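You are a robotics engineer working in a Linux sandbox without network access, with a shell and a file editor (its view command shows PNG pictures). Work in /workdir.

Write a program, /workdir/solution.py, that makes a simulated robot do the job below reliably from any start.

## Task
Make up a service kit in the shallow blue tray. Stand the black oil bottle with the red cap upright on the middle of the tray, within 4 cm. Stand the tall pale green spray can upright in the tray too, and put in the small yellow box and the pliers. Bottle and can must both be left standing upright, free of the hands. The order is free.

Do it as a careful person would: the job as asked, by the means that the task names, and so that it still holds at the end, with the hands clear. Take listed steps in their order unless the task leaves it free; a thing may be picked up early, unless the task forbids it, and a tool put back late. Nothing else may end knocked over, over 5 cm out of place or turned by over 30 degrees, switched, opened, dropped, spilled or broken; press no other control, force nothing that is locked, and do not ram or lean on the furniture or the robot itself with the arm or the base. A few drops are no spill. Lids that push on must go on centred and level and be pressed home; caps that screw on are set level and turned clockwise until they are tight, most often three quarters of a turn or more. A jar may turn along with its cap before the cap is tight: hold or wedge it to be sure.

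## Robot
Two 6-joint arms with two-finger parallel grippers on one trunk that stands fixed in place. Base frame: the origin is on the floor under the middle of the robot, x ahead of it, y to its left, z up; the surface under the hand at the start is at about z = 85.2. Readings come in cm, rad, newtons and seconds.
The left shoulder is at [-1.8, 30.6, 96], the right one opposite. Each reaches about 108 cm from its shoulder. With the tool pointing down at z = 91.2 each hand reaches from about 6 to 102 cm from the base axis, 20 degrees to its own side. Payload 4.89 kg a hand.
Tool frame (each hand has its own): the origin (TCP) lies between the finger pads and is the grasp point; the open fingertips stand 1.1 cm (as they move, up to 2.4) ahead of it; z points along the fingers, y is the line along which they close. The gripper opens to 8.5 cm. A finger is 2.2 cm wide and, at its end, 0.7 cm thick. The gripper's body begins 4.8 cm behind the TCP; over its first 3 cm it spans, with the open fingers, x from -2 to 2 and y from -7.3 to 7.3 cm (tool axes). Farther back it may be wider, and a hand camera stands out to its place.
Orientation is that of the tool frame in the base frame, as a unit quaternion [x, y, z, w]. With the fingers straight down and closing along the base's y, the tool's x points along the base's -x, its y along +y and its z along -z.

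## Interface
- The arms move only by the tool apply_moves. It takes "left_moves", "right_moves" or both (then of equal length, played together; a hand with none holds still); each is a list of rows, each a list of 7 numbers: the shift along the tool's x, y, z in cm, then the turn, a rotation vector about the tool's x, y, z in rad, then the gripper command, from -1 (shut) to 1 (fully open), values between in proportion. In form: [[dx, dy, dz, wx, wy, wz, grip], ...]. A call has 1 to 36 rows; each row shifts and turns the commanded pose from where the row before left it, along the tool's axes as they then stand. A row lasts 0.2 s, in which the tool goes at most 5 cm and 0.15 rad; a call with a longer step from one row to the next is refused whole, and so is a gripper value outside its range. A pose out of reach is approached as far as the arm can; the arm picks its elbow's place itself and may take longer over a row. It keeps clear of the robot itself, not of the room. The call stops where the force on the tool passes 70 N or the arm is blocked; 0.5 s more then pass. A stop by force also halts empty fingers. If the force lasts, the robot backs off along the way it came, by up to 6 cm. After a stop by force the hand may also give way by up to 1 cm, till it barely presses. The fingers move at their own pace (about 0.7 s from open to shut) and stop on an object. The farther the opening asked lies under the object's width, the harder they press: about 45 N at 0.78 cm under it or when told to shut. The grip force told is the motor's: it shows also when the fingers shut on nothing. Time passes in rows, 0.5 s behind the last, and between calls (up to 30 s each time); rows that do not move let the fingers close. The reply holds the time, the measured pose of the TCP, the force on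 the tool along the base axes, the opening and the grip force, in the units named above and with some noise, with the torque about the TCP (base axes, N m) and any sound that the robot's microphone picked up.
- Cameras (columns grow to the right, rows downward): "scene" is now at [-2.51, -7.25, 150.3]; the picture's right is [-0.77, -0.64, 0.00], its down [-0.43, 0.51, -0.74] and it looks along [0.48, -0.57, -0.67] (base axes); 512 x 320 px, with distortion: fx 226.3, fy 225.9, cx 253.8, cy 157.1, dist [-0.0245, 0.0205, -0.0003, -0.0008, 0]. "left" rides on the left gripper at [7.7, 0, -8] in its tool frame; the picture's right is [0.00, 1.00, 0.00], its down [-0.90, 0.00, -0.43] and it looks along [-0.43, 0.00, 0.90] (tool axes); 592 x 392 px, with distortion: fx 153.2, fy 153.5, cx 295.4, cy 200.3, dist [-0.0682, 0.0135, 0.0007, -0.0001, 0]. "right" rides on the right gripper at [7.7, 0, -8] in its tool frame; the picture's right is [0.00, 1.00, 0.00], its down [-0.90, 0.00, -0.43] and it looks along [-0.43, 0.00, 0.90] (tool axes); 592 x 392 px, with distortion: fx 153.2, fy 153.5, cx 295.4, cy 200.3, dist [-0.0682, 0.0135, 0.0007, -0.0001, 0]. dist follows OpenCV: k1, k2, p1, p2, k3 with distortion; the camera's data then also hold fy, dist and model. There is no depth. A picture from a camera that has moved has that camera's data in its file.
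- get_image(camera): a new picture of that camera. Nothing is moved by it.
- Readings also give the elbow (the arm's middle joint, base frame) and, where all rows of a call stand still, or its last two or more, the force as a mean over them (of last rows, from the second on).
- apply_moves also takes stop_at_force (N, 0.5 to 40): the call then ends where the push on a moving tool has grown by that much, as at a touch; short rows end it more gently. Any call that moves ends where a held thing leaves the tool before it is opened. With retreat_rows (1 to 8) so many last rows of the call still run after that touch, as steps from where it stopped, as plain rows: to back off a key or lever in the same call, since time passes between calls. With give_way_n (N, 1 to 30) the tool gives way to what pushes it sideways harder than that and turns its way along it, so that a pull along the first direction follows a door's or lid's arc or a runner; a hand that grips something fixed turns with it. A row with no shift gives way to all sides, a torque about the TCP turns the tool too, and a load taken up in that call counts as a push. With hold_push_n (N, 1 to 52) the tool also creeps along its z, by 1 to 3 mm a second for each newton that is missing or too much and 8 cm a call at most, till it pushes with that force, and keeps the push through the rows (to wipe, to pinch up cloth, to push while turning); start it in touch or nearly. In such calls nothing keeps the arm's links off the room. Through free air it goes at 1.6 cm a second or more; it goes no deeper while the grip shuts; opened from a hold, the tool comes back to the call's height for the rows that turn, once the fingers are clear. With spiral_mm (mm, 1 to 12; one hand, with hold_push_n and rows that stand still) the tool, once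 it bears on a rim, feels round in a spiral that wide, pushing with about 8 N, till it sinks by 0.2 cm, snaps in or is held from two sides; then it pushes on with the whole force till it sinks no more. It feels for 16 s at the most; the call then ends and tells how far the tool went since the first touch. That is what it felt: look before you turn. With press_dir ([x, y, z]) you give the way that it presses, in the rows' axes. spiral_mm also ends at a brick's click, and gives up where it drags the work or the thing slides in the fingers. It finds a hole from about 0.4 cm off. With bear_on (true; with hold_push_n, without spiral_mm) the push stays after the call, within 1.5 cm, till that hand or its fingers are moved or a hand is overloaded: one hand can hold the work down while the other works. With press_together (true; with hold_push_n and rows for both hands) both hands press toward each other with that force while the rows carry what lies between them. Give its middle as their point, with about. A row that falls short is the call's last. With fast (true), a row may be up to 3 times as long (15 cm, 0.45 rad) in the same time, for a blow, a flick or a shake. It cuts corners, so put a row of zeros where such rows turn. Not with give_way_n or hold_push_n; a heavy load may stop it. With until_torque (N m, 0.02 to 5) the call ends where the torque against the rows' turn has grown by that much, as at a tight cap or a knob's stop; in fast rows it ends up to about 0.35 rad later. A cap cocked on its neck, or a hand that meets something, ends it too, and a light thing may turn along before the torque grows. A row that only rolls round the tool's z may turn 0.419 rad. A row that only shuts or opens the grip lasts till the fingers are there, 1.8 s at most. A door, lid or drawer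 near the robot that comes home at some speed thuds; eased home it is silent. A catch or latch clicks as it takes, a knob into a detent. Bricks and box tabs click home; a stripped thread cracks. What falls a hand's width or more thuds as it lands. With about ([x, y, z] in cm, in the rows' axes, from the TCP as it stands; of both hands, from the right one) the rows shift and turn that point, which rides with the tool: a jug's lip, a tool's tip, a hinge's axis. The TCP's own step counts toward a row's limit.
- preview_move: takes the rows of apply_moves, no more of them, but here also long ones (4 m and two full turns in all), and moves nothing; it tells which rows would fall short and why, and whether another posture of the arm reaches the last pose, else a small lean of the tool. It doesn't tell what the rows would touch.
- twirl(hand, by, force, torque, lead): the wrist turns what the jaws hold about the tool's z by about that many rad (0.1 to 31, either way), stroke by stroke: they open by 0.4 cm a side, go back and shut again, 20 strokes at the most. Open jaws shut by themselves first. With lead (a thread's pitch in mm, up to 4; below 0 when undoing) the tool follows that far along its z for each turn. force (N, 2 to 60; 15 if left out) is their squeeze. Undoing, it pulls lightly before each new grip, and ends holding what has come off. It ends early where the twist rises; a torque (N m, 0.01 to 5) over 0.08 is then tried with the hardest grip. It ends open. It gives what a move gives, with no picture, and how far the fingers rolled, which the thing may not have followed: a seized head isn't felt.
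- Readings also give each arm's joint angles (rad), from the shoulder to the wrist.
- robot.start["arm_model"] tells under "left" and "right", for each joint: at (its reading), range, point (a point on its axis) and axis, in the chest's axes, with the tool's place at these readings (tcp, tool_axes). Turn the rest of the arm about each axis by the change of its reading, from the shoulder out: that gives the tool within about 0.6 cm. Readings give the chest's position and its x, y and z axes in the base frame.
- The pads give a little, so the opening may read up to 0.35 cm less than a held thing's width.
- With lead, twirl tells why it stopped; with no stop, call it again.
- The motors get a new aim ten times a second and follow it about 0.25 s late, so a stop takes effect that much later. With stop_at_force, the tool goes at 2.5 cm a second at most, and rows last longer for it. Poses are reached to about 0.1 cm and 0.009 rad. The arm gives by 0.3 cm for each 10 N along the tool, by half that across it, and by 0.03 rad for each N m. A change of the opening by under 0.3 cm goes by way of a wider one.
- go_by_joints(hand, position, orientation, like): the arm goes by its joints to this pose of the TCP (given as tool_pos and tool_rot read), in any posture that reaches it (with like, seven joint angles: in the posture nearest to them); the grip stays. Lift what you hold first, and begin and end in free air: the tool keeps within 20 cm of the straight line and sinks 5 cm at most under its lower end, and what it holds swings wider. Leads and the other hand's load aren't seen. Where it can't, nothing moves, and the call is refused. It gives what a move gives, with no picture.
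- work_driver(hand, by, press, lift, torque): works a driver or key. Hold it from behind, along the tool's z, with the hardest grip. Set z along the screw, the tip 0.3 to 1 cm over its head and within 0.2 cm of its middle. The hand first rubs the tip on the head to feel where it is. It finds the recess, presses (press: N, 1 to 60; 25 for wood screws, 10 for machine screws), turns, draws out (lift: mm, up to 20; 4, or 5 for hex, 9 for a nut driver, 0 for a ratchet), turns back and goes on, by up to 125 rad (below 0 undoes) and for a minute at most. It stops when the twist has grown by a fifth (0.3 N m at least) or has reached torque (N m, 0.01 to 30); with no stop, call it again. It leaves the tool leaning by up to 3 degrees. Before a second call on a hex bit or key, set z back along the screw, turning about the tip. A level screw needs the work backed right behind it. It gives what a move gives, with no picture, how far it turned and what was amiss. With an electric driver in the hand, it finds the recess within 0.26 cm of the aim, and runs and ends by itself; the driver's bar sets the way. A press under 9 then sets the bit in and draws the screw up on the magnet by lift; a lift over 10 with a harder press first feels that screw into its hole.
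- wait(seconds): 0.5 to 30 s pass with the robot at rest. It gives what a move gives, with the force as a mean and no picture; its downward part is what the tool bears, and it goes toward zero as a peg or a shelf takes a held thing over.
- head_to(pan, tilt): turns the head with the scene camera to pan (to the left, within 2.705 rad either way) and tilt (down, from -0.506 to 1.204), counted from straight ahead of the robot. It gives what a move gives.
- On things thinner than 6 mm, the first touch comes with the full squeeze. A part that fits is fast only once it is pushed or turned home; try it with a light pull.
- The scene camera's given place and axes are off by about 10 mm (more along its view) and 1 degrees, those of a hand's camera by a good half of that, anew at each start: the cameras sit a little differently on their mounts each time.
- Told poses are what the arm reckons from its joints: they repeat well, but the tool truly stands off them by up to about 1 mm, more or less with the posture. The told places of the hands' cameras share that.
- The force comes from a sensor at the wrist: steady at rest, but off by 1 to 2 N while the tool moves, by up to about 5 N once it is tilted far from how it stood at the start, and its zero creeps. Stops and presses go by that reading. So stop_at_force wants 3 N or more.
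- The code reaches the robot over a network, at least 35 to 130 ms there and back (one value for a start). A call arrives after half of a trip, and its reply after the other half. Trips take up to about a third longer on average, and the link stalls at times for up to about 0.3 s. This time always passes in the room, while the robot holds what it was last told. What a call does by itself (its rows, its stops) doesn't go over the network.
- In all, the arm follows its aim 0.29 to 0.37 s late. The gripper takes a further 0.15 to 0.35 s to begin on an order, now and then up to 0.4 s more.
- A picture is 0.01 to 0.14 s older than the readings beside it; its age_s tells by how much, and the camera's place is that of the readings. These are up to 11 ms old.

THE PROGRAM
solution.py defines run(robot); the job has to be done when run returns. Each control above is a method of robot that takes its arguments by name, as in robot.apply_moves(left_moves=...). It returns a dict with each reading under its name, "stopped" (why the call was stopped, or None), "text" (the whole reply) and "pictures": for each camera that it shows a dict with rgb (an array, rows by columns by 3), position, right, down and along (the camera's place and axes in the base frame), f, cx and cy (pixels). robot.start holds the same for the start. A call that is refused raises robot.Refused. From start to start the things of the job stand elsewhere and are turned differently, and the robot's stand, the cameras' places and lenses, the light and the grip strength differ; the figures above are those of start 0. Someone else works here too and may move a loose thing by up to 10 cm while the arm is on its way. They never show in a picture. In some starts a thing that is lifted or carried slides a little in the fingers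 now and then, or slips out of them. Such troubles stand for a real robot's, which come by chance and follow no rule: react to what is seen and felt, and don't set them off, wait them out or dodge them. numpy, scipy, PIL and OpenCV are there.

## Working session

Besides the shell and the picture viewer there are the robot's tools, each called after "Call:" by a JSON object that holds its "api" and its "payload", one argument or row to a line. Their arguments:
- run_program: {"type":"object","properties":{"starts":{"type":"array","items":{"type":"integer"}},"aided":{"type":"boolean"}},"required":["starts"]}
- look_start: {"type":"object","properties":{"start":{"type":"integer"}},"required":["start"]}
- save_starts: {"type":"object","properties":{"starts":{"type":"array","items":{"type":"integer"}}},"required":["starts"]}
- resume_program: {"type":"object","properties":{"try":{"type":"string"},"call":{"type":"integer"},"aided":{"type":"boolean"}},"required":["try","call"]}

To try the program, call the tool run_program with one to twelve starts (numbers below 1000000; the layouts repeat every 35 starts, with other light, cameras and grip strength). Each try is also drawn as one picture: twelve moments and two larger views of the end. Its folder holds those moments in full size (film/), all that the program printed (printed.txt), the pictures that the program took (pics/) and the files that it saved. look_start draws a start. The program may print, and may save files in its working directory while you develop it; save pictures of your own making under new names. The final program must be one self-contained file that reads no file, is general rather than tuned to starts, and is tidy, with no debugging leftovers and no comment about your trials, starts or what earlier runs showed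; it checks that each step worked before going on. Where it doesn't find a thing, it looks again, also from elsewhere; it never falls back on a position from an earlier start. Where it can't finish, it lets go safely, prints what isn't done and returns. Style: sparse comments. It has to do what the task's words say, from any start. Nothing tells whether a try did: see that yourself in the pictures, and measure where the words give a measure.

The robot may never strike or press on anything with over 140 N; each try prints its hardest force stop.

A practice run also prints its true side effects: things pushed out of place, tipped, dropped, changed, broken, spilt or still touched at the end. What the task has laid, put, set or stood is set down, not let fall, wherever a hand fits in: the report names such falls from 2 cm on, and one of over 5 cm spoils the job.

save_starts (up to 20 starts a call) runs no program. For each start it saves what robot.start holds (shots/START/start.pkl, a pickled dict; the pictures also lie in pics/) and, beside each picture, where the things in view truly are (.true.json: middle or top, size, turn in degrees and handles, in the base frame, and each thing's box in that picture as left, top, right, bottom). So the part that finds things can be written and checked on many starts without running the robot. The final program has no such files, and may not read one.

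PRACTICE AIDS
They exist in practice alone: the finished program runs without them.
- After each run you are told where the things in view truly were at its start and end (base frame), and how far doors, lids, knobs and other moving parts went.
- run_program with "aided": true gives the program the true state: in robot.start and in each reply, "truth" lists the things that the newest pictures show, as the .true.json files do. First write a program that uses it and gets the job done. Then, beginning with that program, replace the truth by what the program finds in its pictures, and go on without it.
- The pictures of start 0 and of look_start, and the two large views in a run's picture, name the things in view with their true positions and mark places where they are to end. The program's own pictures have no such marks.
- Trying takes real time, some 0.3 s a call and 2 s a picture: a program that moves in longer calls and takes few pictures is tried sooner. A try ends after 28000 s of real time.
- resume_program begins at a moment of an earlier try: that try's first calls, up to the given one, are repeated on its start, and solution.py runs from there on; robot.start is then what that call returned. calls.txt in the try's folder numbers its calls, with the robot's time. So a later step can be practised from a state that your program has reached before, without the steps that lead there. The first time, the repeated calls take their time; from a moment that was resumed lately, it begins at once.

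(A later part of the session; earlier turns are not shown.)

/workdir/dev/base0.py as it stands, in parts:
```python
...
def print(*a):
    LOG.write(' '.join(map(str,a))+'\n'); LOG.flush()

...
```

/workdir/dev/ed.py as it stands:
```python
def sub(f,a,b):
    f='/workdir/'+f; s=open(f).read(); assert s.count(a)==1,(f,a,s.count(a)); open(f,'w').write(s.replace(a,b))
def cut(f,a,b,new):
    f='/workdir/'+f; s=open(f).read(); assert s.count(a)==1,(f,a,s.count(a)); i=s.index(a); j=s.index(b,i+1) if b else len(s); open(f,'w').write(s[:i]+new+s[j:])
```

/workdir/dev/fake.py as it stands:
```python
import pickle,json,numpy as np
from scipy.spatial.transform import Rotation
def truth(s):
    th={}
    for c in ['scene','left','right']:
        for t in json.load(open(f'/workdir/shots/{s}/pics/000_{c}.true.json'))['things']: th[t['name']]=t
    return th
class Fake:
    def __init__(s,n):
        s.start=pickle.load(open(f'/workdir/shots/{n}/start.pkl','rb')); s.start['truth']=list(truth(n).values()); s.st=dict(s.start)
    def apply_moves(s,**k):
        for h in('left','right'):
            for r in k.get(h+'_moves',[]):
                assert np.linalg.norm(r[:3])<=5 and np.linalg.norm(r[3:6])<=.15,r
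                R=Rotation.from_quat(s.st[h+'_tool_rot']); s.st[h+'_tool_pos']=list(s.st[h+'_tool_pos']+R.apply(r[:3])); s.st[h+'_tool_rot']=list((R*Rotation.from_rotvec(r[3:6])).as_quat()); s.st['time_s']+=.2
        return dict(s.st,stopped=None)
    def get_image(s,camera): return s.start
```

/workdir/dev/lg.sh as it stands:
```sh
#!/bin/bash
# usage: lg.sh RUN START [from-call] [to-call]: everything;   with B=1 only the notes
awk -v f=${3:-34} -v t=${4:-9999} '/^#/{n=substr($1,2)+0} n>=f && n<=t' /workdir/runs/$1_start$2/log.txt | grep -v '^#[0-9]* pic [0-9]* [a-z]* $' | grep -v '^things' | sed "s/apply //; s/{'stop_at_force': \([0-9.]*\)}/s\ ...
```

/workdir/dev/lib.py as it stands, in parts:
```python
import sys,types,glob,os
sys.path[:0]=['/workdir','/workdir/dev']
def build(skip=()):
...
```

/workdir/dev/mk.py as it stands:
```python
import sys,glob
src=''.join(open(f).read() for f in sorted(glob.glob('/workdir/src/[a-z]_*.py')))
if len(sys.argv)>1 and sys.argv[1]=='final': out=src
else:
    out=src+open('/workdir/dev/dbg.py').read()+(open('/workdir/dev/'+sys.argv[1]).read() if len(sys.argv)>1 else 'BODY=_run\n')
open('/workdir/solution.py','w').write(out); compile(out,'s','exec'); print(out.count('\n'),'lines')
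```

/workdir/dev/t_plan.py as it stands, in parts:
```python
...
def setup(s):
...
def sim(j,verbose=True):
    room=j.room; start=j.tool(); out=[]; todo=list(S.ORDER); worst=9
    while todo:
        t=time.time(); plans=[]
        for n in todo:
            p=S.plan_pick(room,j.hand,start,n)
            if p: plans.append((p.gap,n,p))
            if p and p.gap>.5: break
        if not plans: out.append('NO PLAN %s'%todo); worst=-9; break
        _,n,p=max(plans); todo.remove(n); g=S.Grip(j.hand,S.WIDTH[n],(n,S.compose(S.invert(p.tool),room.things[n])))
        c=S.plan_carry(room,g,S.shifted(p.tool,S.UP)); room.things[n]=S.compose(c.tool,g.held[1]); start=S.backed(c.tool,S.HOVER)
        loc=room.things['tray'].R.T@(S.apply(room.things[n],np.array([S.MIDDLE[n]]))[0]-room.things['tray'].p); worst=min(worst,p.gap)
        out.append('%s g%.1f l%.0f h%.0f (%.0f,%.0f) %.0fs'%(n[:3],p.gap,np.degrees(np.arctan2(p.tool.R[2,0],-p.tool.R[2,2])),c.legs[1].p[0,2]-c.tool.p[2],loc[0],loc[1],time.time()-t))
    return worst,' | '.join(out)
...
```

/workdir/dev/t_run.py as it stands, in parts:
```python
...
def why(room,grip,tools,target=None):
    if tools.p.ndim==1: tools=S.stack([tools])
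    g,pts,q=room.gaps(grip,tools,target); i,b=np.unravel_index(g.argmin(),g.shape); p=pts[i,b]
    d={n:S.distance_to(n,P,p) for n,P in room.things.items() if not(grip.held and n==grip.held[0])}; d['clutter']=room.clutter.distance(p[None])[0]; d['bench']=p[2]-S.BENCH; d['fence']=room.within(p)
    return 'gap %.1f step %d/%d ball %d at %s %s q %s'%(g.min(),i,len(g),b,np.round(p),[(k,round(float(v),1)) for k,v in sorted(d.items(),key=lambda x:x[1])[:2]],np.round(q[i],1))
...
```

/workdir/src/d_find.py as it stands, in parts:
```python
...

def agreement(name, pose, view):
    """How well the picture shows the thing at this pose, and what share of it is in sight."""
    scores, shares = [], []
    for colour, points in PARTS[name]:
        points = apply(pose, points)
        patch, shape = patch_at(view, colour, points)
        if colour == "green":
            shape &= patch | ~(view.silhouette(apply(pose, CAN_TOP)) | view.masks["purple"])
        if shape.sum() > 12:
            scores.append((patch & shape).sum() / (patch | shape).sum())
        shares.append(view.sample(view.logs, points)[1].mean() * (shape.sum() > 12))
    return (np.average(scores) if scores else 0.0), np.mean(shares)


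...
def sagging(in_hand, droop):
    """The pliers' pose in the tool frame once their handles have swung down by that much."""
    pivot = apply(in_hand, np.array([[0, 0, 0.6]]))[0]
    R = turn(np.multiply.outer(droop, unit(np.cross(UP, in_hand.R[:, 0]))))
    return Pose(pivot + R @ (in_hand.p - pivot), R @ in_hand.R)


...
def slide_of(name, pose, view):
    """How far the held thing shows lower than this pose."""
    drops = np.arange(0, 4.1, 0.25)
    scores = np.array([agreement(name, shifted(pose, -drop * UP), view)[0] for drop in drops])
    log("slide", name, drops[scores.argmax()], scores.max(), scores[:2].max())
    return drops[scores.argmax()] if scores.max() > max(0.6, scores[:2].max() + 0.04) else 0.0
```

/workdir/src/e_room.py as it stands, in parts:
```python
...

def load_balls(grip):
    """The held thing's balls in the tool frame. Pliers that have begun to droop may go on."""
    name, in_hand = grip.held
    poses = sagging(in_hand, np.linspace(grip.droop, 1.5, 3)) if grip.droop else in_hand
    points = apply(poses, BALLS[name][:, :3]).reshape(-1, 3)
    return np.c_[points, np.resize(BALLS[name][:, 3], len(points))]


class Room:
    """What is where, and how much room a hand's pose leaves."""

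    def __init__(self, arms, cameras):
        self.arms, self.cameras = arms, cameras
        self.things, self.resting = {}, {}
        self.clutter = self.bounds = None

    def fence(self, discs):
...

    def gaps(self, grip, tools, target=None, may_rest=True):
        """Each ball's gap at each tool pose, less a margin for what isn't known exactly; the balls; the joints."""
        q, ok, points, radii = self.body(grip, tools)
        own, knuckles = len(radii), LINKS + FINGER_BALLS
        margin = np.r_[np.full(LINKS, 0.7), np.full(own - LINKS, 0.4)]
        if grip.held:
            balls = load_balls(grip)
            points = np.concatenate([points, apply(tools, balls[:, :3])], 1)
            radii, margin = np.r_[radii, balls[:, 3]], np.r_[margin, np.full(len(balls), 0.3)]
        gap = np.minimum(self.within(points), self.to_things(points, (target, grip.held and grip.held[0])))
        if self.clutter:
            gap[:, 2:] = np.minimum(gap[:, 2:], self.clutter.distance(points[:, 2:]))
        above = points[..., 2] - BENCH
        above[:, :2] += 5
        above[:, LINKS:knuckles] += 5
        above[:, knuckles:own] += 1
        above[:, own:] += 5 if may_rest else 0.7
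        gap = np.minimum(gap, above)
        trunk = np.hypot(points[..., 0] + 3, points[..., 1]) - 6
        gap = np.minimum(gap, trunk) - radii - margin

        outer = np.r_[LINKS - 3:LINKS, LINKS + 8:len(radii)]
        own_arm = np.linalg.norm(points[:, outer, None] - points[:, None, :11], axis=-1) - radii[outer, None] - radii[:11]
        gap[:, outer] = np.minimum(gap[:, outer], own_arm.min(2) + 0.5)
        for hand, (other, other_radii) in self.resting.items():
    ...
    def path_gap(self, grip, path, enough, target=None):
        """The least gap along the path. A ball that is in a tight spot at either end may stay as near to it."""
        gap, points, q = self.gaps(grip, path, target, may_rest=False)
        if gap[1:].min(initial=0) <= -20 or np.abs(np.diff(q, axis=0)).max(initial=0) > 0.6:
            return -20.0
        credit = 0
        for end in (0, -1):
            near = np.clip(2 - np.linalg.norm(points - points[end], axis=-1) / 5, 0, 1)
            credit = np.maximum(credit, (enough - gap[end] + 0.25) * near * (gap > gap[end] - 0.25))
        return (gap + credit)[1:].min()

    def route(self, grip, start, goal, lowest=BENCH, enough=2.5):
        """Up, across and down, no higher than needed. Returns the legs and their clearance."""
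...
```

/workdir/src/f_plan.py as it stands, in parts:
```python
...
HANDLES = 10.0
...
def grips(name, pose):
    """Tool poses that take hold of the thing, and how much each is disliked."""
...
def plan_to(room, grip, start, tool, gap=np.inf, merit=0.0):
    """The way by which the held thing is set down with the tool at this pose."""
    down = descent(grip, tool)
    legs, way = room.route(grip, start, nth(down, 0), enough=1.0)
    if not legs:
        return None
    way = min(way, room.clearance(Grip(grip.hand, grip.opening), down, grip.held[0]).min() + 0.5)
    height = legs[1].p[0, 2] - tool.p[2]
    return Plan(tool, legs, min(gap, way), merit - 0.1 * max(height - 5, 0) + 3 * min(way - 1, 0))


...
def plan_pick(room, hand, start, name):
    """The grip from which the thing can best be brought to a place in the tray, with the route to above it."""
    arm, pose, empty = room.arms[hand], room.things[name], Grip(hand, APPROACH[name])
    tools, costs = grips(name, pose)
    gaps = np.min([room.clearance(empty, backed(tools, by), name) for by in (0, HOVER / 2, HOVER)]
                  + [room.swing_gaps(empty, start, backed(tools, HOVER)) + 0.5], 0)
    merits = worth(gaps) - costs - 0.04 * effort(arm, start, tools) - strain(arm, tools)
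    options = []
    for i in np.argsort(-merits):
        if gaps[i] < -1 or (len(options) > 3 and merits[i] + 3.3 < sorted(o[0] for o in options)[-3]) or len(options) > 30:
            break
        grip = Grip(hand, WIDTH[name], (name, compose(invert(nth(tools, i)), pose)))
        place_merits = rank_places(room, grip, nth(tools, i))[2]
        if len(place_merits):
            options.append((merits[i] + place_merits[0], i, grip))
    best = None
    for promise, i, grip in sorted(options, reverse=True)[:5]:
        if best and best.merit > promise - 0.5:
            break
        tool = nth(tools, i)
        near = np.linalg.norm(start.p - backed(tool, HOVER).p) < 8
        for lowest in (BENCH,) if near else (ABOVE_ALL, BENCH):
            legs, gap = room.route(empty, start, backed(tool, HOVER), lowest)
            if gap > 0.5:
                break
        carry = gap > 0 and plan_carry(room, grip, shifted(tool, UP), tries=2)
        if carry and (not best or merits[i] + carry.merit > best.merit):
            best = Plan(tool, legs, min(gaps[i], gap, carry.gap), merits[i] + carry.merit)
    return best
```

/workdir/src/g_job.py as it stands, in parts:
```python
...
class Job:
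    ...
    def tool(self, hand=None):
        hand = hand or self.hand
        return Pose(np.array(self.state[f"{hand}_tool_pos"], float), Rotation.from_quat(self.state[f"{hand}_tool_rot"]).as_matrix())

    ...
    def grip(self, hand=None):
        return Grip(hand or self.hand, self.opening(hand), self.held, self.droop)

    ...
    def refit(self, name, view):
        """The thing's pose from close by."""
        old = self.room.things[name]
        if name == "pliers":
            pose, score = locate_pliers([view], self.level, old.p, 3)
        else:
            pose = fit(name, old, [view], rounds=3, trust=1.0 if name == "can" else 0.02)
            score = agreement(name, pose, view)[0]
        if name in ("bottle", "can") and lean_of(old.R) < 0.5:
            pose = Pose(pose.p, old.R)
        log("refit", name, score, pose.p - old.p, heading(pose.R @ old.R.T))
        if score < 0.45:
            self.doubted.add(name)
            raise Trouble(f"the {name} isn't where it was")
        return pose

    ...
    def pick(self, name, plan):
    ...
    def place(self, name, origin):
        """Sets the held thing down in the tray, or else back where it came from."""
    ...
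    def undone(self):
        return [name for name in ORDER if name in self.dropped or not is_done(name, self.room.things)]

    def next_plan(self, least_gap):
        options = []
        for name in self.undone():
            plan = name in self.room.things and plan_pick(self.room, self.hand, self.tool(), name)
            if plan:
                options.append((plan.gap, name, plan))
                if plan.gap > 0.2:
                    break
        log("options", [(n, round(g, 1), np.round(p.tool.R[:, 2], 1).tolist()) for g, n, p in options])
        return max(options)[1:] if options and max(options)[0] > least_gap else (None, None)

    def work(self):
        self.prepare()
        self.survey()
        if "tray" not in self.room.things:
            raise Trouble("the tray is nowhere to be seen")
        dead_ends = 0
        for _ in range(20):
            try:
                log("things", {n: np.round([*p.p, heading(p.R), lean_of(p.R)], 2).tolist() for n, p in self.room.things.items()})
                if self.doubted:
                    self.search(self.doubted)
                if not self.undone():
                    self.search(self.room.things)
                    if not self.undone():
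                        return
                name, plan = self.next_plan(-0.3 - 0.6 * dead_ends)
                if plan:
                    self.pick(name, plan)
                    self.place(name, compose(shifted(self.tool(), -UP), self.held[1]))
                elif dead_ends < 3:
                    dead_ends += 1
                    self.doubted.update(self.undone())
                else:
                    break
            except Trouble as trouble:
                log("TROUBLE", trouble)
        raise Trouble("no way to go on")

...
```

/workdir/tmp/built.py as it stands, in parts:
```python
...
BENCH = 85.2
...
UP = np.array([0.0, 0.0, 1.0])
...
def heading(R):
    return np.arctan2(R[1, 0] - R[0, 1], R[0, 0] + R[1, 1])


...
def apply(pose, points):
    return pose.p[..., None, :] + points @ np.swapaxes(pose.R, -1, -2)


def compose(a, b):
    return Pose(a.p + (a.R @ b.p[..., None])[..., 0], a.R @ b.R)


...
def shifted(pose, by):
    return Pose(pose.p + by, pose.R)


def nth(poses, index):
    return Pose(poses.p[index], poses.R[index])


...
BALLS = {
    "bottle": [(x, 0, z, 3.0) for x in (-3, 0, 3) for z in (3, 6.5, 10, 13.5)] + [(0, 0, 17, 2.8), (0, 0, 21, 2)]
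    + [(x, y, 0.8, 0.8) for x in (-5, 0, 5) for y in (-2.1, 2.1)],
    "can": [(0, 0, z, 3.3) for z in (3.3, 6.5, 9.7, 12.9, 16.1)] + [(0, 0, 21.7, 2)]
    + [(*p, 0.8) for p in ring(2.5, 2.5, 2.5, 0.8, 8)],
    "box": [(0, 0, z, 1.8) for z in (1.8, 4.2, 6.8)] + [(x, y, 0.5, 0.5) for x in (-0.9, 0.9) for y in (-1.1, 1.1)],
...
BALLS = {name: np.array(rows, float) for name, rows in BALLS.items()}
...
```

View /workdir/v/m.png

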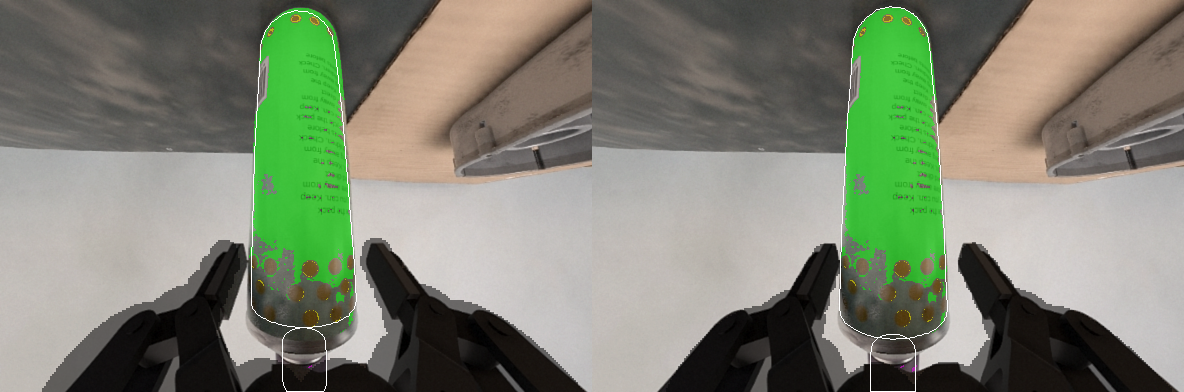

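```bash
cd /workdir/dev; cat > /tmp/e.py <<'EOF'
import sys; sys.path.insert(0,'/workdir/dev')
from ed import *
f='src/d_find.py'
sub(f,'def agreement(name, pose, view):','def agreement(name, pose, view, combine=np.mean):')
sub(f,'(np.average(scores) if scores else 0.0)','(combine(scores) if scores else 0.0)')
sub(f,'max(0.6, scores[:2].max() + 0.04)','max(0.35, scores[:2].max() + 0.04)')
f='src/e_room.py'
cut(f,'def load_balls','class Room','''def load_balls(held, on_the_way):
    """The held thing's balls in the tool frame. On the way, the pliers may swing down at any time."""
    name, in_hand = held
    poses = sagging(in_hand, np.linspace(0, 1.5, 4)) if name == "pliers" and on_the_way else in_hand
    points = apply(poses, BALLS[name][:, :3]).reshape(-1, 3)
    return np.c_[points, np.resize(BALLS[name][:, 3], len(points))]


''')
sub(f,'def gaps(self, grip, tools, target=None, may_rest=True):','def gaps(self, grip, tools, target=None, on_the_way=False):')
sub(f,'balls = load_balls(grip)','balls = load_balls(grip.held, on_the_way)')
sub(f,'above[:, own:] += 5 if may_rest else 0.7','above[:, own:] += 0.7 if on_the_way and grip.held and grip.held[0] != "pliers" else 20')
sub(f,'target, may_rest=False)','target, on_the_way=True)')
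sub(f,'''        self.things, self.resting = {}, {}
''','''        self.things, self.resting = {}, {}
        self.failed = {name: [] for name in BALLS}
''')
f='src/f_plan.py'
sub(f,'''    legs, way = room.route(grip, start, nth(down, 0), enough=1.0)
''','''    lowest = tool.p[2] + HANDLES + 3 if grip.held[0] == "pliers" else BENCH
    legs, way = room.route(grip, start, nth(down, 0), lowest, enough=1.0)
''')
sub(f,'''    tools, costs = grips(name, pose)
''','''    tools, costs = grips(name, pose)
    for R in room.failed[name][1:]:
        costs = costs + np.clip(1.5 - np.linalg.norm(tools.R - R, axis=(1, 2)), 0, None)
''')
f='src/g_job.py'
sub(f,'score = agreement(name, pose, view)[0]\n        if name in ("bottle"','score = agreement(name, pose, view, max)[0]\n        if name in ("bottle"')
sub(f,'''        for name in self.undone():
            plan =''','''        for name in sorted(self.undone(), key=lambda name: len(self.room.failed[name]) // 3):
            plan =''')
sub(f,'''                    self.pick(name, plan)
                    self.place(name, compose(shifted(self.tool(), -UP), self.held[1]))
''','''                    self.room.failed[name].append(plan.tool.R)
                    self.pick(name, plan)
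                    self.room.failed[name].pop()
                    self.place(name, compose(shifted(self.tool(), -UP), self.held[1]))
''')
EOF
python /tmp/e.py; sed -i 's/room.gaps(grip,tools,target)/room.gaps(grip,tools,target,len(tools.p)>3)/' t_run.py t_why.py; (timeout 550 python t_plan.py $(seq 0 17) > /tmp/p1.txt &  timeout 550 python t_plan.py $(seq 18 34) > /tmp/p2.txt; wait); cat /tmp/p1.txt /tmp/p2.txt
```

```text
0 pli g0.8 l-24 h18 (9,-0) 7s | can g1.9 l55 h6 (-12,-5) 8s | box g1.4 l45 h6 (13,5) 6s | bot g1.2 l30 h6 (0,0) 1s
1 pli g1.2 l8 h17 (10,0) 4s | box g1.8 l45 h6 (-13,-5) 3s | can g0.9 l55 h12 (-14,2) 7s | bot g1.2 l30 h6 (0,0) 1s
2 pli g1.3 l8 h18 (12,-0) 5s | box g0.7 l60 h7 (-12,-7) 7s | can g1.0 l65 h12 (-14,0) 4s | bot g1.2 l45 h6 (0,0) 1s
3 pli g1.2 l0 h17 (10,0) 2s | box g1.4 l45 h7 (-13,-5) 5s | can g1.7 l55 h12 (-12,2) 7s | bot g1.2 l30 h6 (0,0) 1s
4 pli g1.2 l0 h17 (10,0) 3s | box g0.5 l0 h6 (13,-5) 5s | can g1.9 l65 h6 (-12,-5) 3s | bot g1.2 l15 h6 (0,0) 3s
5 pli g1.1 l-8 h18 (-11,0) 2s | box g1.5 l45 h6 (12,-5) 3s | can g1.9 l55 h6 (12,5) 7s | bot g1.9 l0 h6 (0,0) 1s
6 pli g0.9 l8 h16 (12,-3) 12s | box g1.3 l45 h21 (-12,-7) 14s | can g0.6 l55 h12 (-14,-0) 6s | bot g1.2 l30 h6 (0,-0) 1s
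7 box g1.0 l45 h6 (-13,-5) 18s | can g1.1 l55 h12 (-13,2) 20s | pli g1.1 l8 h16 (10,0) 2s | bot g1.2 l30 h6 (0,0) 1s
8 pli g1.2 l-24 h18 (10,0) 3s | can g1.9 l55 h6 (-12,-5) 6s | box g0.9 l60 h6 (15,5) 3s | bot g1.2 l30 h6 (0,0) 1s
9 pli g1.2 l0 h16 (-10,0) 2s | box g1.0 l30 h6 (14,2) 6s | can g1.2 l55 h6 (12,-5) 5s | bot g1.9 l15 h6 (0,0) 1s
10 pli g2.5 l16 h24 (10,0) 9s | box g1.1 l45 h9 (-13,-3) 3s | can g2.1 l65 h12 (-12,5) 6s | bot g1.2 l30 h6 (0,0) 1s
11 pli g1.0 l0 h17 (10,0) 2s | box g1.5 l0 h6 (13,-5) 4s | can g1.0 l65 h6 (-12,-5) 4s | bot g1.2 l30 h6 (0,0) 1s
12 pli g0.5 l16 h18 (10,0) 4s | box g1.1 l45 h6 (15,5) 3s | can g1.9 l65 h6 (-12,-5) 3s | bot g1.2 l30 h6 (0,0) 1s
13 pli g0.9 l-8 h17 (9,-5) 13s | can g1.9 l55 h6 (-12,-5) 3s | bot g1.8 l30 h6 (0,0) 1s | box g0.9 l30 h5 (12,5) 4s
14 pli g0.8 l8 h18 (12,-0) 2s | bot g1.2 l-45 h6 (0,0) 10s | box g1.1 l30 h6 (9,-7) 4s | can g1.9 l55 h6 (-12,-5) 3s
15 pli g1.0 l0 h17 (10,-0) 2s | box g1.1 l15 h6 (15,-5) 3s | bot g1.2 l45 h6 (-0,0) 4s | can g-0.3 l-55 h6 (-9,-7) 4s
16 pli g1.1 l8 h18 (-11,0) 3s | box g0.5 l60 h7 (14,3) 5s | can g1.5 l55 h6 (12,-5) 5s | bot g1.9 l15 h6 (0,0) 1s
17 pli g1.2 l-24 h18 (-10,-0) 2s | box g1.1 l-60 h6 (-15,-5) 3s | can g1.2 l55 h6 (12,5) 4s | bot g1.2 l45 h6 (0,0) 1s
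18 can g1.0 l65 h6 (-12,-5) 11s | bot g1.2 l15 h6 (0,0) 9s | box g1.9 l0 h6 (13,-2) 4s | pli g-0.2 l-8 h21 (11,5) 20s
19 pli g1.2 l0 h18 (-10,0) 4s | box g1.9 l45 h6 (12,-5) 3s | can g1.9 l55 h6 (12,5) 3s | bot g1.2 l15 h6 (0,0) 1s
20 pli g0.9 l16 h17 (10,0) 2s | can g1.9 l55 h6 (-12,-5) 11s | box g0.6 l-15 h9 (13,-5) 9s | bot g0.5 l30 h6 (0,0) 2s
21 box g1.0 l30 h6 (12,5) 4s | pli g0.6 l0 h17 (9,-5) 2s | can g1.9 l55 h6 (-12,-5) 2s | bot g1.2 l30 h6 (0,0) 1s
22 pli g1.2 l0 h17 (10,0) 2s | box g1.8 l45 h6 (-13,-5) 4s | can g1.7 l55 h12 (-12,2) 6s | bot g1.2 l30 h6 (0,0) 1s
23 pli g1.0 l0 h17 (10,0) 2s | box g1.1 l-15 h6 (15,-5) 4s | can g0.8 l55 h6 (-12,-5) 3s | bot g1.2 l30 h6 (0,0) 1s
24 box g1.9 l0 h6 (13,5) 7s | can g1.9 l55 h6 (-12,-5) 4s | bot g1.2 l15 h6 (-0,-0) 2s | pli g0.4 l0 h24 (12,-2) 4s
25 pli g1.2 l-16 h18 (10,0) 1s | box g0.7 l-30 h6 (13,7) 4s | can g1.9 l55 h6 (-12,-5) 3s | bot g1.2 l30 h6 (0,0) 1s
26 pli g1.2 l16 h17 (10,0) 1s | box g0.6 l45 h12 (-13,-3) 6s | can g1.3 l65 h6 (-12,5) 5s | bot g1.2 l30 h6 (0,0) 1s
27 pli g1.2 l0 h17 (10,0) 2s | can g1.9 l55 h6 (-12,-5) 4s | bot g1.2 l30 h6 (0,0) 3s | box g1.1 l0 h6 (15,-5) 4s
28 can g-0.9 l65 h6 (14,-5) 13s | box g-3.1 l30 h4 (-15,7) 21s | pli g1.0 l0 h16 (-9,-3) 2s | bot g1.8 l0 h21 (0,0) 8s
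29 pli g1.1 l-8 h16 (9,-0) 9s | box g0.9 l-30 h6 (-12,5) 3s | can g1.9 l55 h6 (-12,-5) 4s | bot g1.2 l15 h6 (-0,0) 1s
30 box g1.0 l30 h6 (12,-5) 6s | pli g1.3 l16 h17 (-11,-0) 2s | can g1.9 l65 h6 (12,5) 7s | bot g1.2 l0 h6 (0,0) 1s
31 pli g1.0 l-8 h18 (11,0) 4s | box g1.9 l15 h6 (-13,2) 5s | can g1.9 l55 h6 (-12,-5) 8s | bot g1.2 l15 h6 (0,0) 1s
32 box g1.0 l30 h6 (12,5) 8s | can g1.9 l65 h6 (-12,-5) 6s | bot g1.2 l30 h6 (0,0) 3s | pli g-0.6 l0 h17 (12,-3) 19s
33 box g1.0 l15 h6 (12,-5) 7s | pli g1.2 l0 h17 (-10,0) 3s | can g1.9 l55 h6 (12,5) 7s | bot g1.2 l0 h6 (0,0) 1s
34 can g1.1 l65 h6 (-12,-5) 8s | pli g1.5 l8 h16 (12,-0) 1s | bot g1.2 l45 h6 (0,0) 7s | box g0.4 l15 h6 (15,-7) 4s
```

```bash
cd /workdir/dev; sed -i 's/p.gap>.5/p.gap>.2/' t_plan.py; (python t_why.py 28:pxcb 18:p > /tmp/p1.txt & python t_why.py 32:p 15:c 24:p 7:p 21:p > /tmp/p2.txt; wait); cat /tmp/p1.txt /tmp/p2.txt | cut -c1-170; python - <<'EOF'
from t_plan import *
for s in (28,18,32):
    j=setup(s); print(s,{n:np.round([*p.p[:2],S.heading(p.R)],1).tolist() for n,p in j.room.things.items()},j.hand)
EOF
```

```text
== 28
pliers none
box gap -1.3 z [-0.5 -0.7 -0.5] -> z [-0.8 -0.3 -0.5] [ 33. -57.  92.] h 9
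   grasp gap 4.6 step 0/3 ball 14 at [ 34. -30. 112.] [('bottle', 11.7), ('box', 20.8)]
   carry gap 1.4 step 0/31 ball 57 at [ 22. -33.  88.] [('bench', 2.8), ('tray', 16.2)]
   place gap 1.7 step 0/1 ball 54 at [ 44. -53.  93.] [('tray', 4.5), ('bench', 8.3)]
can gap 1.9 z [ 0.2 -0.8 -0.6] -> z [-0.2 -0.8 -0.6] [ 36. -83. 102.] h 6
   grasp gap 3.0 step 0/3 ball 39 at [ 70. -78. 106.] [('can', 2.2), ('bench', 20.9)]
   carry gap 1.4 step 0/25 ball 63 at [ 71. -81.  87.] [('bench', 1.8), ('pliers', 11.1)]
   place gap 2.1 step 0/1 ball 57 at [ 36. -83.  89.] [('bench', 3.7), ('tray', 5.7)]
bottle gap 1.9 z [ 0.  0. -1.] -> z [ 0.  0. -1.] [ 33. -70. 107.] h 6
   grasp gap 4.8 step 0/3 ball 22 at [ 48. -35. 106.] [('bottle', 1.4), ('clutter', 5.8)]
   carry gap 1.4 step 0/29 ball 71 at [ 43. -43.  87.] [('bench', 1.8), ('tray', 9.2)]
   place gap 4.2 step 0/1 ball 72 at [ 28. -69.  86.] [('bench', 1.2), ('tray', 5.3)]
== 18
pliers gap 0.3 z [ 0.3 -0.4 -0.8] -> z [-0.4 -0.3 -0.8] [ 29. -38.  88.] h 16
   grasp gap 0.3 step 0/3 ball 14 at [ 46. -62. 104.] [('can', 7.4), ('tray', 14.6)]
   carry gap 0.4 step 0/42 ball 14 at [ 46. -62. 105.] [('can', 7.5), ('tray', 15.6)]
   place gap 1.1 step 0/1 ball 68 at [ 25. -41.  86.] [('bench', 1.0), ('tray', 2.0)]
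== 32
pliers gap -0.6 z [-0.1  0.3 -1. ] -> z [-0.3  0.1 -1. ] [ 34. -37.  88.] h 16
   grasp gap -0.6 step 2/3 ball 0 at [ 15. -31.  96.] [('tray', 9.4), ('bench', 10.8)]
   carry gap -0.5 step 0/42 ball 0 at [ 14. -31.  96.] [('tray', 9.5), ('bench', 10.8)]
   place gap 1.3 step 0/1 ball 57 at [ 42. -42.  86.] [('bench', 1.0), ('tray', 2.2)]
== 15
can gap 1.5 z [ 0.8  0.2 -0.6] -> z [ 0.7  0.4 -0.6] [ 78.  -7. 102.] h 7
   grasp gap 3.0 step 0/3 ball 45 at [103.  39. 106.] [('can', 2.2), ('fence', 18.4)]
   carry gap 1.4 step 0/38 ball 63 at [106.  40.  87.] [('bench', 1.8), ('pliers', 8.9)]
   place gap 2.1 step 0/1 ball 57 at [78. -7. 89.] [('bench', 3.7), ('tray', 5.7)]
== 24
pliers gap 0.5 z [ 0.  0. -1.] -> z [ 0.  0. -1.] [73.  1. 88.] h 18
   grasp gap 2.7 step 0/3 ball 36 at [97. 44. 95.] [('can', 4.6), ('pliers', 9.7)]
   carry gap 0.5 step 48/49 ball 68 at [74. -2. 89.] [('tray', 1.4), ('bench', 3.5)]
   place gap 0.5 step 0/1 ball 13 at [ 65.  18. 114.] [('bottle', 7.6), ('clutter', 13.5)]
== 7
pliers gap 0.1 z [ 0.  0. -1.] -> z [ 0.  0. -1.] [ 37. -38.  88.] h 46
   grasp gap 0.7 step 0/3 ball 14 at [ 61. -65. 112.] [('can', 7.8), ('clutter', 23.8)]
   carry gap -0.4 step 0/67 ball 61 at [ 70. -65.  87.] [('can', 0.5), ('bench', 1.6)]
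   place gap 2.8 step 0/1 ball 0 at [ 10. -29.  96.] [('bench', 10.8), ('tray', 12.8)]
== 21
pliers none
28 {'tray': [33.1, -70.3, 1.4], 'bottle': [44.7, -37.3, 0.9], 'can': [69.6, -82.5, 0.5], 'box': [22.0, -33.2, 0.9], 'pliers': [73.7, -60.2, 2.1]} right
18 {'tray': [34.0, -48.3, 1.6], 'bottle': [42.6, -21.3, 3.1], 'can': [53.6, -69.3, -0.1], 'box': [33.5, -18.7, -1.7], 'pliers': [67.3, -66.3, -1.0]} right
32 {'tray': [34.0, -48.3, 1.6], 'bottle': [50.0, -26.0, 1.6], 'can': [53.1, -68.2, 1.4], 'box': [33.1, -18.0, -2.1], 'pliers': [68.5, -67.7, 1.8]} right
```

```bash
cd /workdir; python dev/mk.py
```

```text
1605 lines
```

Call:
{"api": "run_program", "payload": {
  "starts": [28,18,32,15,5,7],
  "aided": true
}}

```text
start 28: the program ran to its end; ended at 260 s after 151 calls; force stops 0; side effects: none; picture: runs/016_start28/film.png
truly, at the start (base frame, cm): motor oil bottle middle [44.7, -37.3, 96.3], turned 53.0 degrees; blue tray top [33.1, -70.3, 85.6], turned 79.0 degrees; parts cleaner can middle [69.6, -82.5, 95.7], turned 26.0 degrees; yellow spark plug box middle [22.0, -33.2, 89.4], turned 54.0 degrees; blue parts tray middle [33.1, -70.3, 87.1], turned 79.0 degrees; blue pliers middle [74.0, -63.6, 85.7], turned -8.0 degrees; lid middle [44.7, -37.3, 106.7], turned 53.0 degrees; sliding vice jaw middle [63.0, -29.3, 96.0], slid to 0.8 (shut 0.0, open 8.0); oily rag middle [59.1, -56.2, 89.5], turned 130.0 degrees; vice handle middle [61.6, -20.0, 86.3], turned to 576.0 degrees (shut 0.0, open 5760.0)
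truly, at the end (base frame, cm): motor oil bottle middle [33.7, -69.9, 96.7], turned 17.0 degrees; parts cleaner can middle [36.3, -82.7, 96.1], turned -5.0 degrees; yellow spark plug box middle [40.5, -59.2, 89.8], turned 34.0 degrees; blue parts tray middle [33.1, -70.3, 87.1], turned 79.0 degrees; blue pliers middle [31.4, -58.7, 86.1], turned 118.0 degrees; spray button middle [36.3, -82.7, 108.0], slid to -0.0 (shut 0.0, open 0.3); lid middle [33.7, -69.9, 107.1], turned 17.0 degrees
truly, parts that move: sliding vice jaw slides from 0 (shut) to 80 (open) mm: 8 at the start, 8 to 8 on the way, 8 at the end; vice handle turns from 0 (shut) to 5760 (open) degrees: 576 at the start, 576 to 576 on the way, 576 at the end; spray button slides from 0 (shut) to 3 (open) mm: -0 at the start, -0 to -0 on the way, -0 at the end; pliers handle turns from 0 (shut) to 32 (open) degrees: -0 at the start, -0 to -0 on the way, -0 at the end
The kit is complete.

start 18: the program ran to its end; ended at 145 s after 43 calls; force stops 0; side effects: none; picture: runs/016_start18/film.png
truly, at the start (base frame, cm): motor oil bottle middle [42.6, -21.3, 96.3], turned 177.0 degrees; blue tray top [34.0, -48.3, 85.6], turned 92.0 degrees; parts cleaner can middle [53.6, -69.3, 95.7], turned -4.0 degrees; yellow spark plug box middle [33.5, -18.7, 89.4], turned -95.0 degrees; blue parts tray middle [34.0, -48.3, 87.1], turned 92.0 degrees; blue pliers middle [66.6, -63.0, 85.7], turned 179.0 degrees; lid middle [42.6, -21.3, 106.7], turned 177.0 degrees; sliding vice jaw middle [63.0, -19.3, 96.0], slid to 0.8 (shut 0.0, open 8.0); vice handle middle [61.6, -10.0, 86.3], turned to 576.0 degrees (shut 0.0, open 5760.0); spray button middle [53.6, -69.3, 107.6],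 slid to -0.0 (shut 0.0, open 0.3); oily rag middle [59.1, -46.2, 89.5], turned 130.0 degrees
truly, at the end (base frame, cm): motor oil bottle middle [42.6, -21.3, 96.3], turned 177.0 degrees; blue tray top [34.0, -48.3, 85.6], turned 92.0 degrees; parts cleaner can middle [53.6, -69.3, 95.7], turned -4.0 degrees; yellow spark plug box middle [33.5, -18.7, 89.4], turned -95.0 degrees; blue parts tray middle [34.0, -48.3, 87.1], turned 92.0 degrees; blue pliers middle [66.6, -63.0, 85.7], turned 179.0 degrees; lid middle [42.6, -21.3, 106.7], turned 177.0 degrees; sliding vice jaw middle [63.0, -19.3, 96.0], slid to 0.8 (shut 0.0, open 8.0)
truly, parts that move: sliding vice jaw slides from 0 (shut) to 80 (open) mm: 8 at the start, 8 to 8 on the way, 8 at the end; vice handle turns from 0 (shut) to 5760 (open) degrees: 576 at the start, 576 to 576 on the way, 576 at the end; spray button slides from 0 (shut) to 3 (open) mm: -0 at the start, -0 to -0 on the way, -0 at the end; pliers handle turns from 0 (shut) to 32 (open) degrees: -0 at the start, -0 to -0 on the way, -0 at the end
Stopped: no way to go on.
Not set down in the tray as asked: pliers, box, can, bottle.

start 32: the program ran to its end; ended at 251 s after 140 calls; force stops 0; side effects: none; picture: runs/016_start32/film.png
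truly, at the start (base frame, cm): motor oil bottle middle [50.0, -26.0, 96.3], turned 90.0 degrees; blue tray top [34.0, -48.3, 85.6], turned 92.0 degrees; parts cleaner can middle [53.1, -68.2, 95.7], turned 81.0 degrees; yellow spark plug box middle [33.1, -18.0, 89.4], turned -119.0 degrees; blue parts tray middle [34.0, -48.3, 87.1], turned 92.0 degrees; blue pliers middle [67.8, -71.0, 85.7], turned -25.0 degrees; spray button middle [53.1, -68.2, 107.6], slid to -0.0 (shut 0.0, open 0.3); lid middle [50.0, -26.0, 106.7], turned 90.0 degrees; sliding vice jaw middle [63.0, -19.3, 96.0], slid to 0.8 (shut 0.0, open 8.0); vice handle middle [61.6, -10.0, 86.3], turned to 576.0 degrees (shut 0.0, open 5760.0); oily rag middle [59.1, -46.2, 89.5], turned 130.0 degrees; pliers handle middle [70.0, -70.1, 85.7], turned to -0.0 degrees (shut 0.0, open 32.0)
truly, at the end (base frame, cm): motor oil bottle middle [34.0, -48.4, 96.7], turned 136.0 degrees; blue tray top [34.0, -48.3, 85.6], turned 92.0 degrees; parts cleaner can middle [39.4, -60.0, 96.1], turned 69.0 degrees; yellow spark plug box middle [28.2, -36.5, 89.8], turned -148.0 degrees; blue parts tray middle [34.0, -48.3, 87.1], turned 92.0 degrees; blue pliers middle [39.2, -38.4, 86.1], turned 176.0 degrees; spray button middle [39.4, -60.0, 108.0], slid to -0.0 (shut 0.0, open 0.3); lid middle [34.0, -48.4, 107.1], turned 136.0 degrees; oily rag middle [59.1, -46.2, 89.5], turned 130.0 degrees
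truly, parts that move: spray button slides from 0 (shut) to 3 (open) mm: -0 at the start, -0 to -0 on the way, -0 at the end; sliding vice jaw slides from 0 (shut) to 80 (open) mm: 8 at the start, 8 to 8 on the way, 8 at the end; vice handle turns from 0 (shut) to 5760 (open) degrees: 576 at the start, 576 to 576 on the way, 576 at the end; pliers handle turns from 0 (shut) to 32 (open) degrees: -0 at the start, -0 to -0 on the way, -0 at the end
The kit is complete.

start 15: the program ran to its end; ended at 294 s after 141 calls; force stops 0; side effects: none; picture: runs/016_start15/film.png
truly, at the start (base frame, cm): motor oil bottle middle [61.4, 13.6, 96.3], turned -80.0 degrees; blue tray top [89.8, -2.5, 85.6], turned 178.0 degrees; parts cleaner can middle [107.9, 38.3, 95.7], turned 116.0 degrees; yellow spark plug box middle [65.6, -1.4, 89.4], turned 105.0 degrees; blue parts tray middle [89.8, -2.5, 87.1], turned 178.0 degrees; lid middle [61.4, 13.6, 106.7], turned -80.0 degrees; sliding vice jaw middle [59.3, 28.0, 96.0], slid to 0.8 (shut 0.0, open 8.0); vice handle middle [50.0, 26.6, 86.3], turned to 576.0 degrees (shut 0.0, open 5760.0); torn carton flap middle [65.0, 54.7, 90.9], turned -180.0 degrees; oily rag middle [86.2, 24.1, 89.5], turned -140.0 degrees
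truly, at the end (base frame, cm): motor oil bottle middle [90.1, -3.1, 96.7], turned 132.0 degrees; blue tray top [89.8, -2.5, 85.6], turned 178.0 degrees; parts cleaner can middle [78.0, 0.6, 96.1], turned 148.0 degrees; yellow spark plug box middle [77.8, -6.6, 89.8], turned 149.0 degrees; blue parts tray middle [89.8, -2.5, 87.1], turned 178.0 degrees; blue pliers middle [85.2, 44.0, 85.7], turned -115.0 degrees; kick-start lever middle [79.7, 84.4, 101.3], turned to -0.0 degrees (shut 0.0, open 95.0)
truly, parts that move: sliding vice jaw slides from 0 (shut) to 80 (open) mm: 8 at the start, 8 to 8 on the way, 8 at the end; vice handle turns from 0 (shut) to 5760 (open) degrees: 576 at the start, 576 to 576 on the way, 576 at the end; spray button slides from 0 (shut) to 3 (open) mm: -0 at the start, -0 to -0 on the way, -0 at the end; pliers handle turns from 0 (shut) to 32 (open) degrees: -0 at the start, -0 to 13.4 on the way, 13.4 at the end; kick-start lever turns from 0 (shut) to 95 (open) degrees: -0 at the start, -0 to -0 on the way, -0 at the end
Stopped: no way to go on.
Not set down in the tray as asked: pliers.

start 5: the program ran to its end; ended at 440 s after 301 calls; force stops 0; side effects: none; picture: runs/016_start5/film.png
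truly, at the start (base frame, cm): motor oil bottle middle [40.9, -28.2, 96.3], turned -76.0 degrees; blue tray top [34.9, -66.2, 85.6], turned -89.0 degrees; parts cleaner can middle [62.0, -73.3, 95.7], turned -138.0 degrees; yellow spark plug box middle [32.5, -36.7, 89.4], turned 178.0 degrees; blue parts tray middle [34.9, -66.2, 87.1], turned -89.0 degrees; blue pliers middle [73.0, -55.0, 85.7], turned -180.0 degrees; lid middle [40.9, -28.2, 106.7], turned -76.0 degrees; oily rag middle [59.1, -51.2, 89.5], turned 130.0 degrees; spray button middle [62.0, -73.3, 107.6], slid to -0.0 (shut 0.0, open 0.3); sliding vice jaw middle [63.0, -24.3, 96.0], slid to 0.8 (shut 0.0, open 8.0); vice handle middle [61.6, -15.0, 86.3], turned to 576.0 degrees (shut 0.0, open 5760.0); pliers handle middle [71.4, -56.7, 85.7], turned to -0.0 degrees (shut 0.0, open 32.0)
truly, at the end (base frame, cm): motor oil bottle middle [35.0, -66.4, 96.7], turned -163.0 degrees; blue tray top [34.9, -66.2, 85.6], turned -89.0 degrees; parts cleaner can middle [29.8, -54.2, 96.1], turned -149.0 degrees; yellow spark plug box middle [30.2, -79.5, 89.8], turned -28.0 degrees; blue parts tray middle [34.9, -66.2, 87.1], turned -89.0 degrees; blue pliers middle [35.3, -77.3, 86.1], turned 41.0 degrees; lid middle [35.0, -66.4, 107.1], turned -163.0 degrees; spray button middle [29.8, -54.2, 108.0], slid to -0.0 (shut 0.0, open 0.3)
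truly, parts that move: spray button slides from 0 (shut) to 3 (open) mm: -0 at the start, -0 to -0 on the way, -0 at the end; sliding vice jaw slides from 0 (shut) to 80 (open) mm: 8 at the start, 8 to 8 on the way, 8 at the end; vice handle turns from 0 (shut) to 5760 (open) degrees: 576 at the start, 576 to 576 on the way, 576 at the end; pliers handle turns from 0 (shut) to 32 (open) degrees: -0 at the start, -0 to -0 on the way, -0 at the end
The kit is complete.

start 7: the program ran to its end; ended at 781 s after 477 calls; force stops 4, the hardest at 85 N; side effects: oily rag was pushed out of place; picture: runs/016_start7/film.png
truly, at the start (base frame, cm): motor oil bottle middle [50.0, -26.0, 96.3], turned 90.0 degrees; blue tray top [34.0, -48.3, 85.6], turned 92.0 degrees; parts cleaner can middle [69.0, -68.5, 95.7], turned 77.0 degrees; yellow spark plug box middle [29.6, -18.4, 89.4], turned -70.0 degrees; blue parts tray middle [34.0, -48.3, 87.1], turned 92.0 degrees; blue pliers middle [71.8, -59.0, 85.7], turned -86.0 degrees; lid middle [50.0, -26.0, 106.7], turned 90.0 degrees; sliding vice jaw middle [63.0, -19.3, 96.0], slid to 0.8 (shut 0.0, open 8.0); oily rag middle [59.1, -46.2, 89.5], turned 130.0 degrees; vice handle middle [61.6, -10.0, 86.3], turned to 576.0 degrees (shut 0.0, open 5760.0); spray button middle [69.0, -68.5, 107.6], slid to -0.0 (shut 0.0, open 0.3)
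truly, at the end (base frame, cm): motor oil bottle middle [35.4, -47.2, 96.7], turned 69.0 degrees; blue tray top [34.0, -48.3, 85.6], turned 92.0 degrees; parts cleaner can middle [34.3, -61.9, 96.1], turned 78.0 degrees; yellow spark plug box middle [40.2, -54.3, 86.9], turned -26.0 degrees; blue parts tray middle [34.0, -48.3, 87.1], turned 92.0 degrees; blue pliers middle [41.4, -36.9, 86.1], turned 145.0 degrees; spray button middle [34.3, -61.9, 108.0], slid to -0.0 (shut 0.0, open 0.3); lid middle [35.4, -47.2, 107.1], turned 69.0 degrees; oily rag middle [52.7, -43.1, 89.5], turned 67.0 degrees
truly, parts that move: sliding vice jaw slides from 0 (shut) to 80 (open) mm: 8 at the start, 8 to 8 on the way, 8 at the end; vice handle turns from 0 (shut) to 5760 (open) degrees: 576 at the start, 576 to 576 on the way, 576 at the end; spray button slides from 0 (shut) to 3 (open) mm: -0 at the start, -0 to -0 on the way, -0 at the end; pliers handle turns from 0 (shut) to 32 (open) degrees: -0 at the start, -0 to -0 on the way, -0 at the end; kick-start lever turns from 0 (shut) to 95 (open) degrees: -0 at the start, -0 to -0 on the way, -0 at the end
The kit is complete.
```

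```bash
cd /workdir; B=1 dev/lg.sh 016 18 | cut -c1-170; grep "^things" runs/016_start18/log.txt | head -2; echo ====; B=1 dev/lg.sh 016 15 | grep -v "^slide\|^droop" | cut -c1-170 | head -60; grep "^things" runs/016_start15/log.txt | tail -1
```

```text
TROUBLE the arm fell short
options [('pliers',(-0.1),[-0.2,0.2,-1.0]),('box',(0.9),[0.8,-0.3,-0.5])]
refit box 0.88 [0.14,0.06,0.0] 0.27
refit box 0.85 [0.01,-0.01,0.0] 0.01
TROUBLE no place to look from
things {'tray': [34.2, -48.23, 85.2, 1.61, 0.0], 'bottle': [42.79, -21.23, 85.2, 3.08, 0.0], 'box': [33.53, -18.71, 85.2, 1.23, 0.0], 'can': [53.82, -69.24, 85.2, -0.1, 0.0], 'pliers': [67.63, -66.64, 85.2, -0.95, 0.0]}
things {'tray': [34.2, -48.23, 85.2, 1.61, 0.0], 'bottle': [42.79, -21.23, 85.2, 3.08, 0.0], 'box': [33.53, -18.71, 85.2, 1.23, 0.0], 'can': [53.82, -69.24, 85.2, -0.1, 0.0], 'pliers': [67.63, -66.64, 85.2, -0.95, 0.0]}
====
options [('pliers',(1.0),[0.0,0.0,-1.0])]
#36 pic 15 left handle [91.7,36.4,85.7] ; flap [65.0,54.7,90.9] -180.0; cover [107.6,63.7,89.0] -142.0
#40 pic 17 left sheet [98.6,80.3,85.4] -180.0
refit pliers 1.86 [0.17,0.05,0.0] 0.01
#43 pic 18 left pliers [85.2,44.0,85.7] -115.0; handle [86.5,41.3,85.7] 
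refit pliers 0.79 [-2.48,3.7,0.0] -0.49
TROUBLE the pliers has moved
#49 pic 20 left lever [79.7,84.4,101.3] 
options [('pliers',(-0.6),[0.0,0.0,-1.0]),('box',(1.9),[-0.5,-0.1,-0.9])]
#51 pic 21 left handle [50.0,26.6,86.3] 
refit box 0.69 [-0.36,-0.24,0.0] 0.01
refit box 0.69 [0.09,0.13,0.0] -0.08
refit box 0.67 [0.31,-0.06,0.0] 0.1
grip box 2.59 34.1
carry 1.89 [77.41,-7.2,91.8] 5.59
down [0.01,-0.01,-0.0]
#74 pic 31 left box [77.8,-6.6,89.8] 149.0
options [('pliers',(-0.6),[0.0,0.0,-1.0]),('can',(1.9),[0.8,0.2,-0.6])]
refit can 0.84 [-0.02,0.13,0.0] 0.0
refit can 0.87 [0.2,0.07,0.0] 0.0
refit can 0.68 [-1.15,-0.32,0.0] 0.0
grip can 6.43 33.5
carry 1.86 [77.64,0.3,102.45] 5.56
down [0.03,0.02,-0.0]
#103 pic 44 left can [78.0,0.6,96.1] 148.0; button [78.0,0.6,108.0] 
options [('pliers',(-2.4),[-0.1,-0.0,-1.0]),('bottle',(-1.2),[0.1,0.5,-0.9])]
options [('pliers',(-2.7),[-0.1,-0.0,-1.0]),('bottle',(-1.3),[0.2,-0.5,-0.9])]
options [('pliers',(-2.4),[-0.1,-0.0,-1.0]),('bottle',(-1.2),[-0.1,0.5,-0.9])]
refit bottle 0.87 [0.21,-0.45,0.0] 0.0
refit bottle 0.66 [0.0,-0.05,0.0] 0.0
refit bottle 0.69 [0.12,-0.48,0.0] 0.0
grip bottle 4.01 33.5
carry -0.81 [89.59,-2.58,106.95] 3.58
down [0.08,-0.05,0.04]
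#137 pic 59 left bottle [90.1,-3.1,96.7] 132.0; lid [90.1,-3.1,107.1] 132.0
options [('pliers',(-2.4),[-0.1,-0.0,-1.0])]
#141 pic 61 left cap [83.4,91.0,102.1] -151.0
options [('pliers',(-2.2),[-0.1,-0.0,-1.0])]
things {'tray': [89.6, -2.61, 85.2, -0.04, 0.0], 'bottle': [89.6, -2.61, 85.6, 2.32, 0.0], 'box': [77.4, -7.12, 85.6, 1.01, 0.0], 'can': [77.71, 0.37, 85.6, 0.74, 0.0], 'pliers': [88.49, 42.99, 85.2, 0.25, 0.0]}
```

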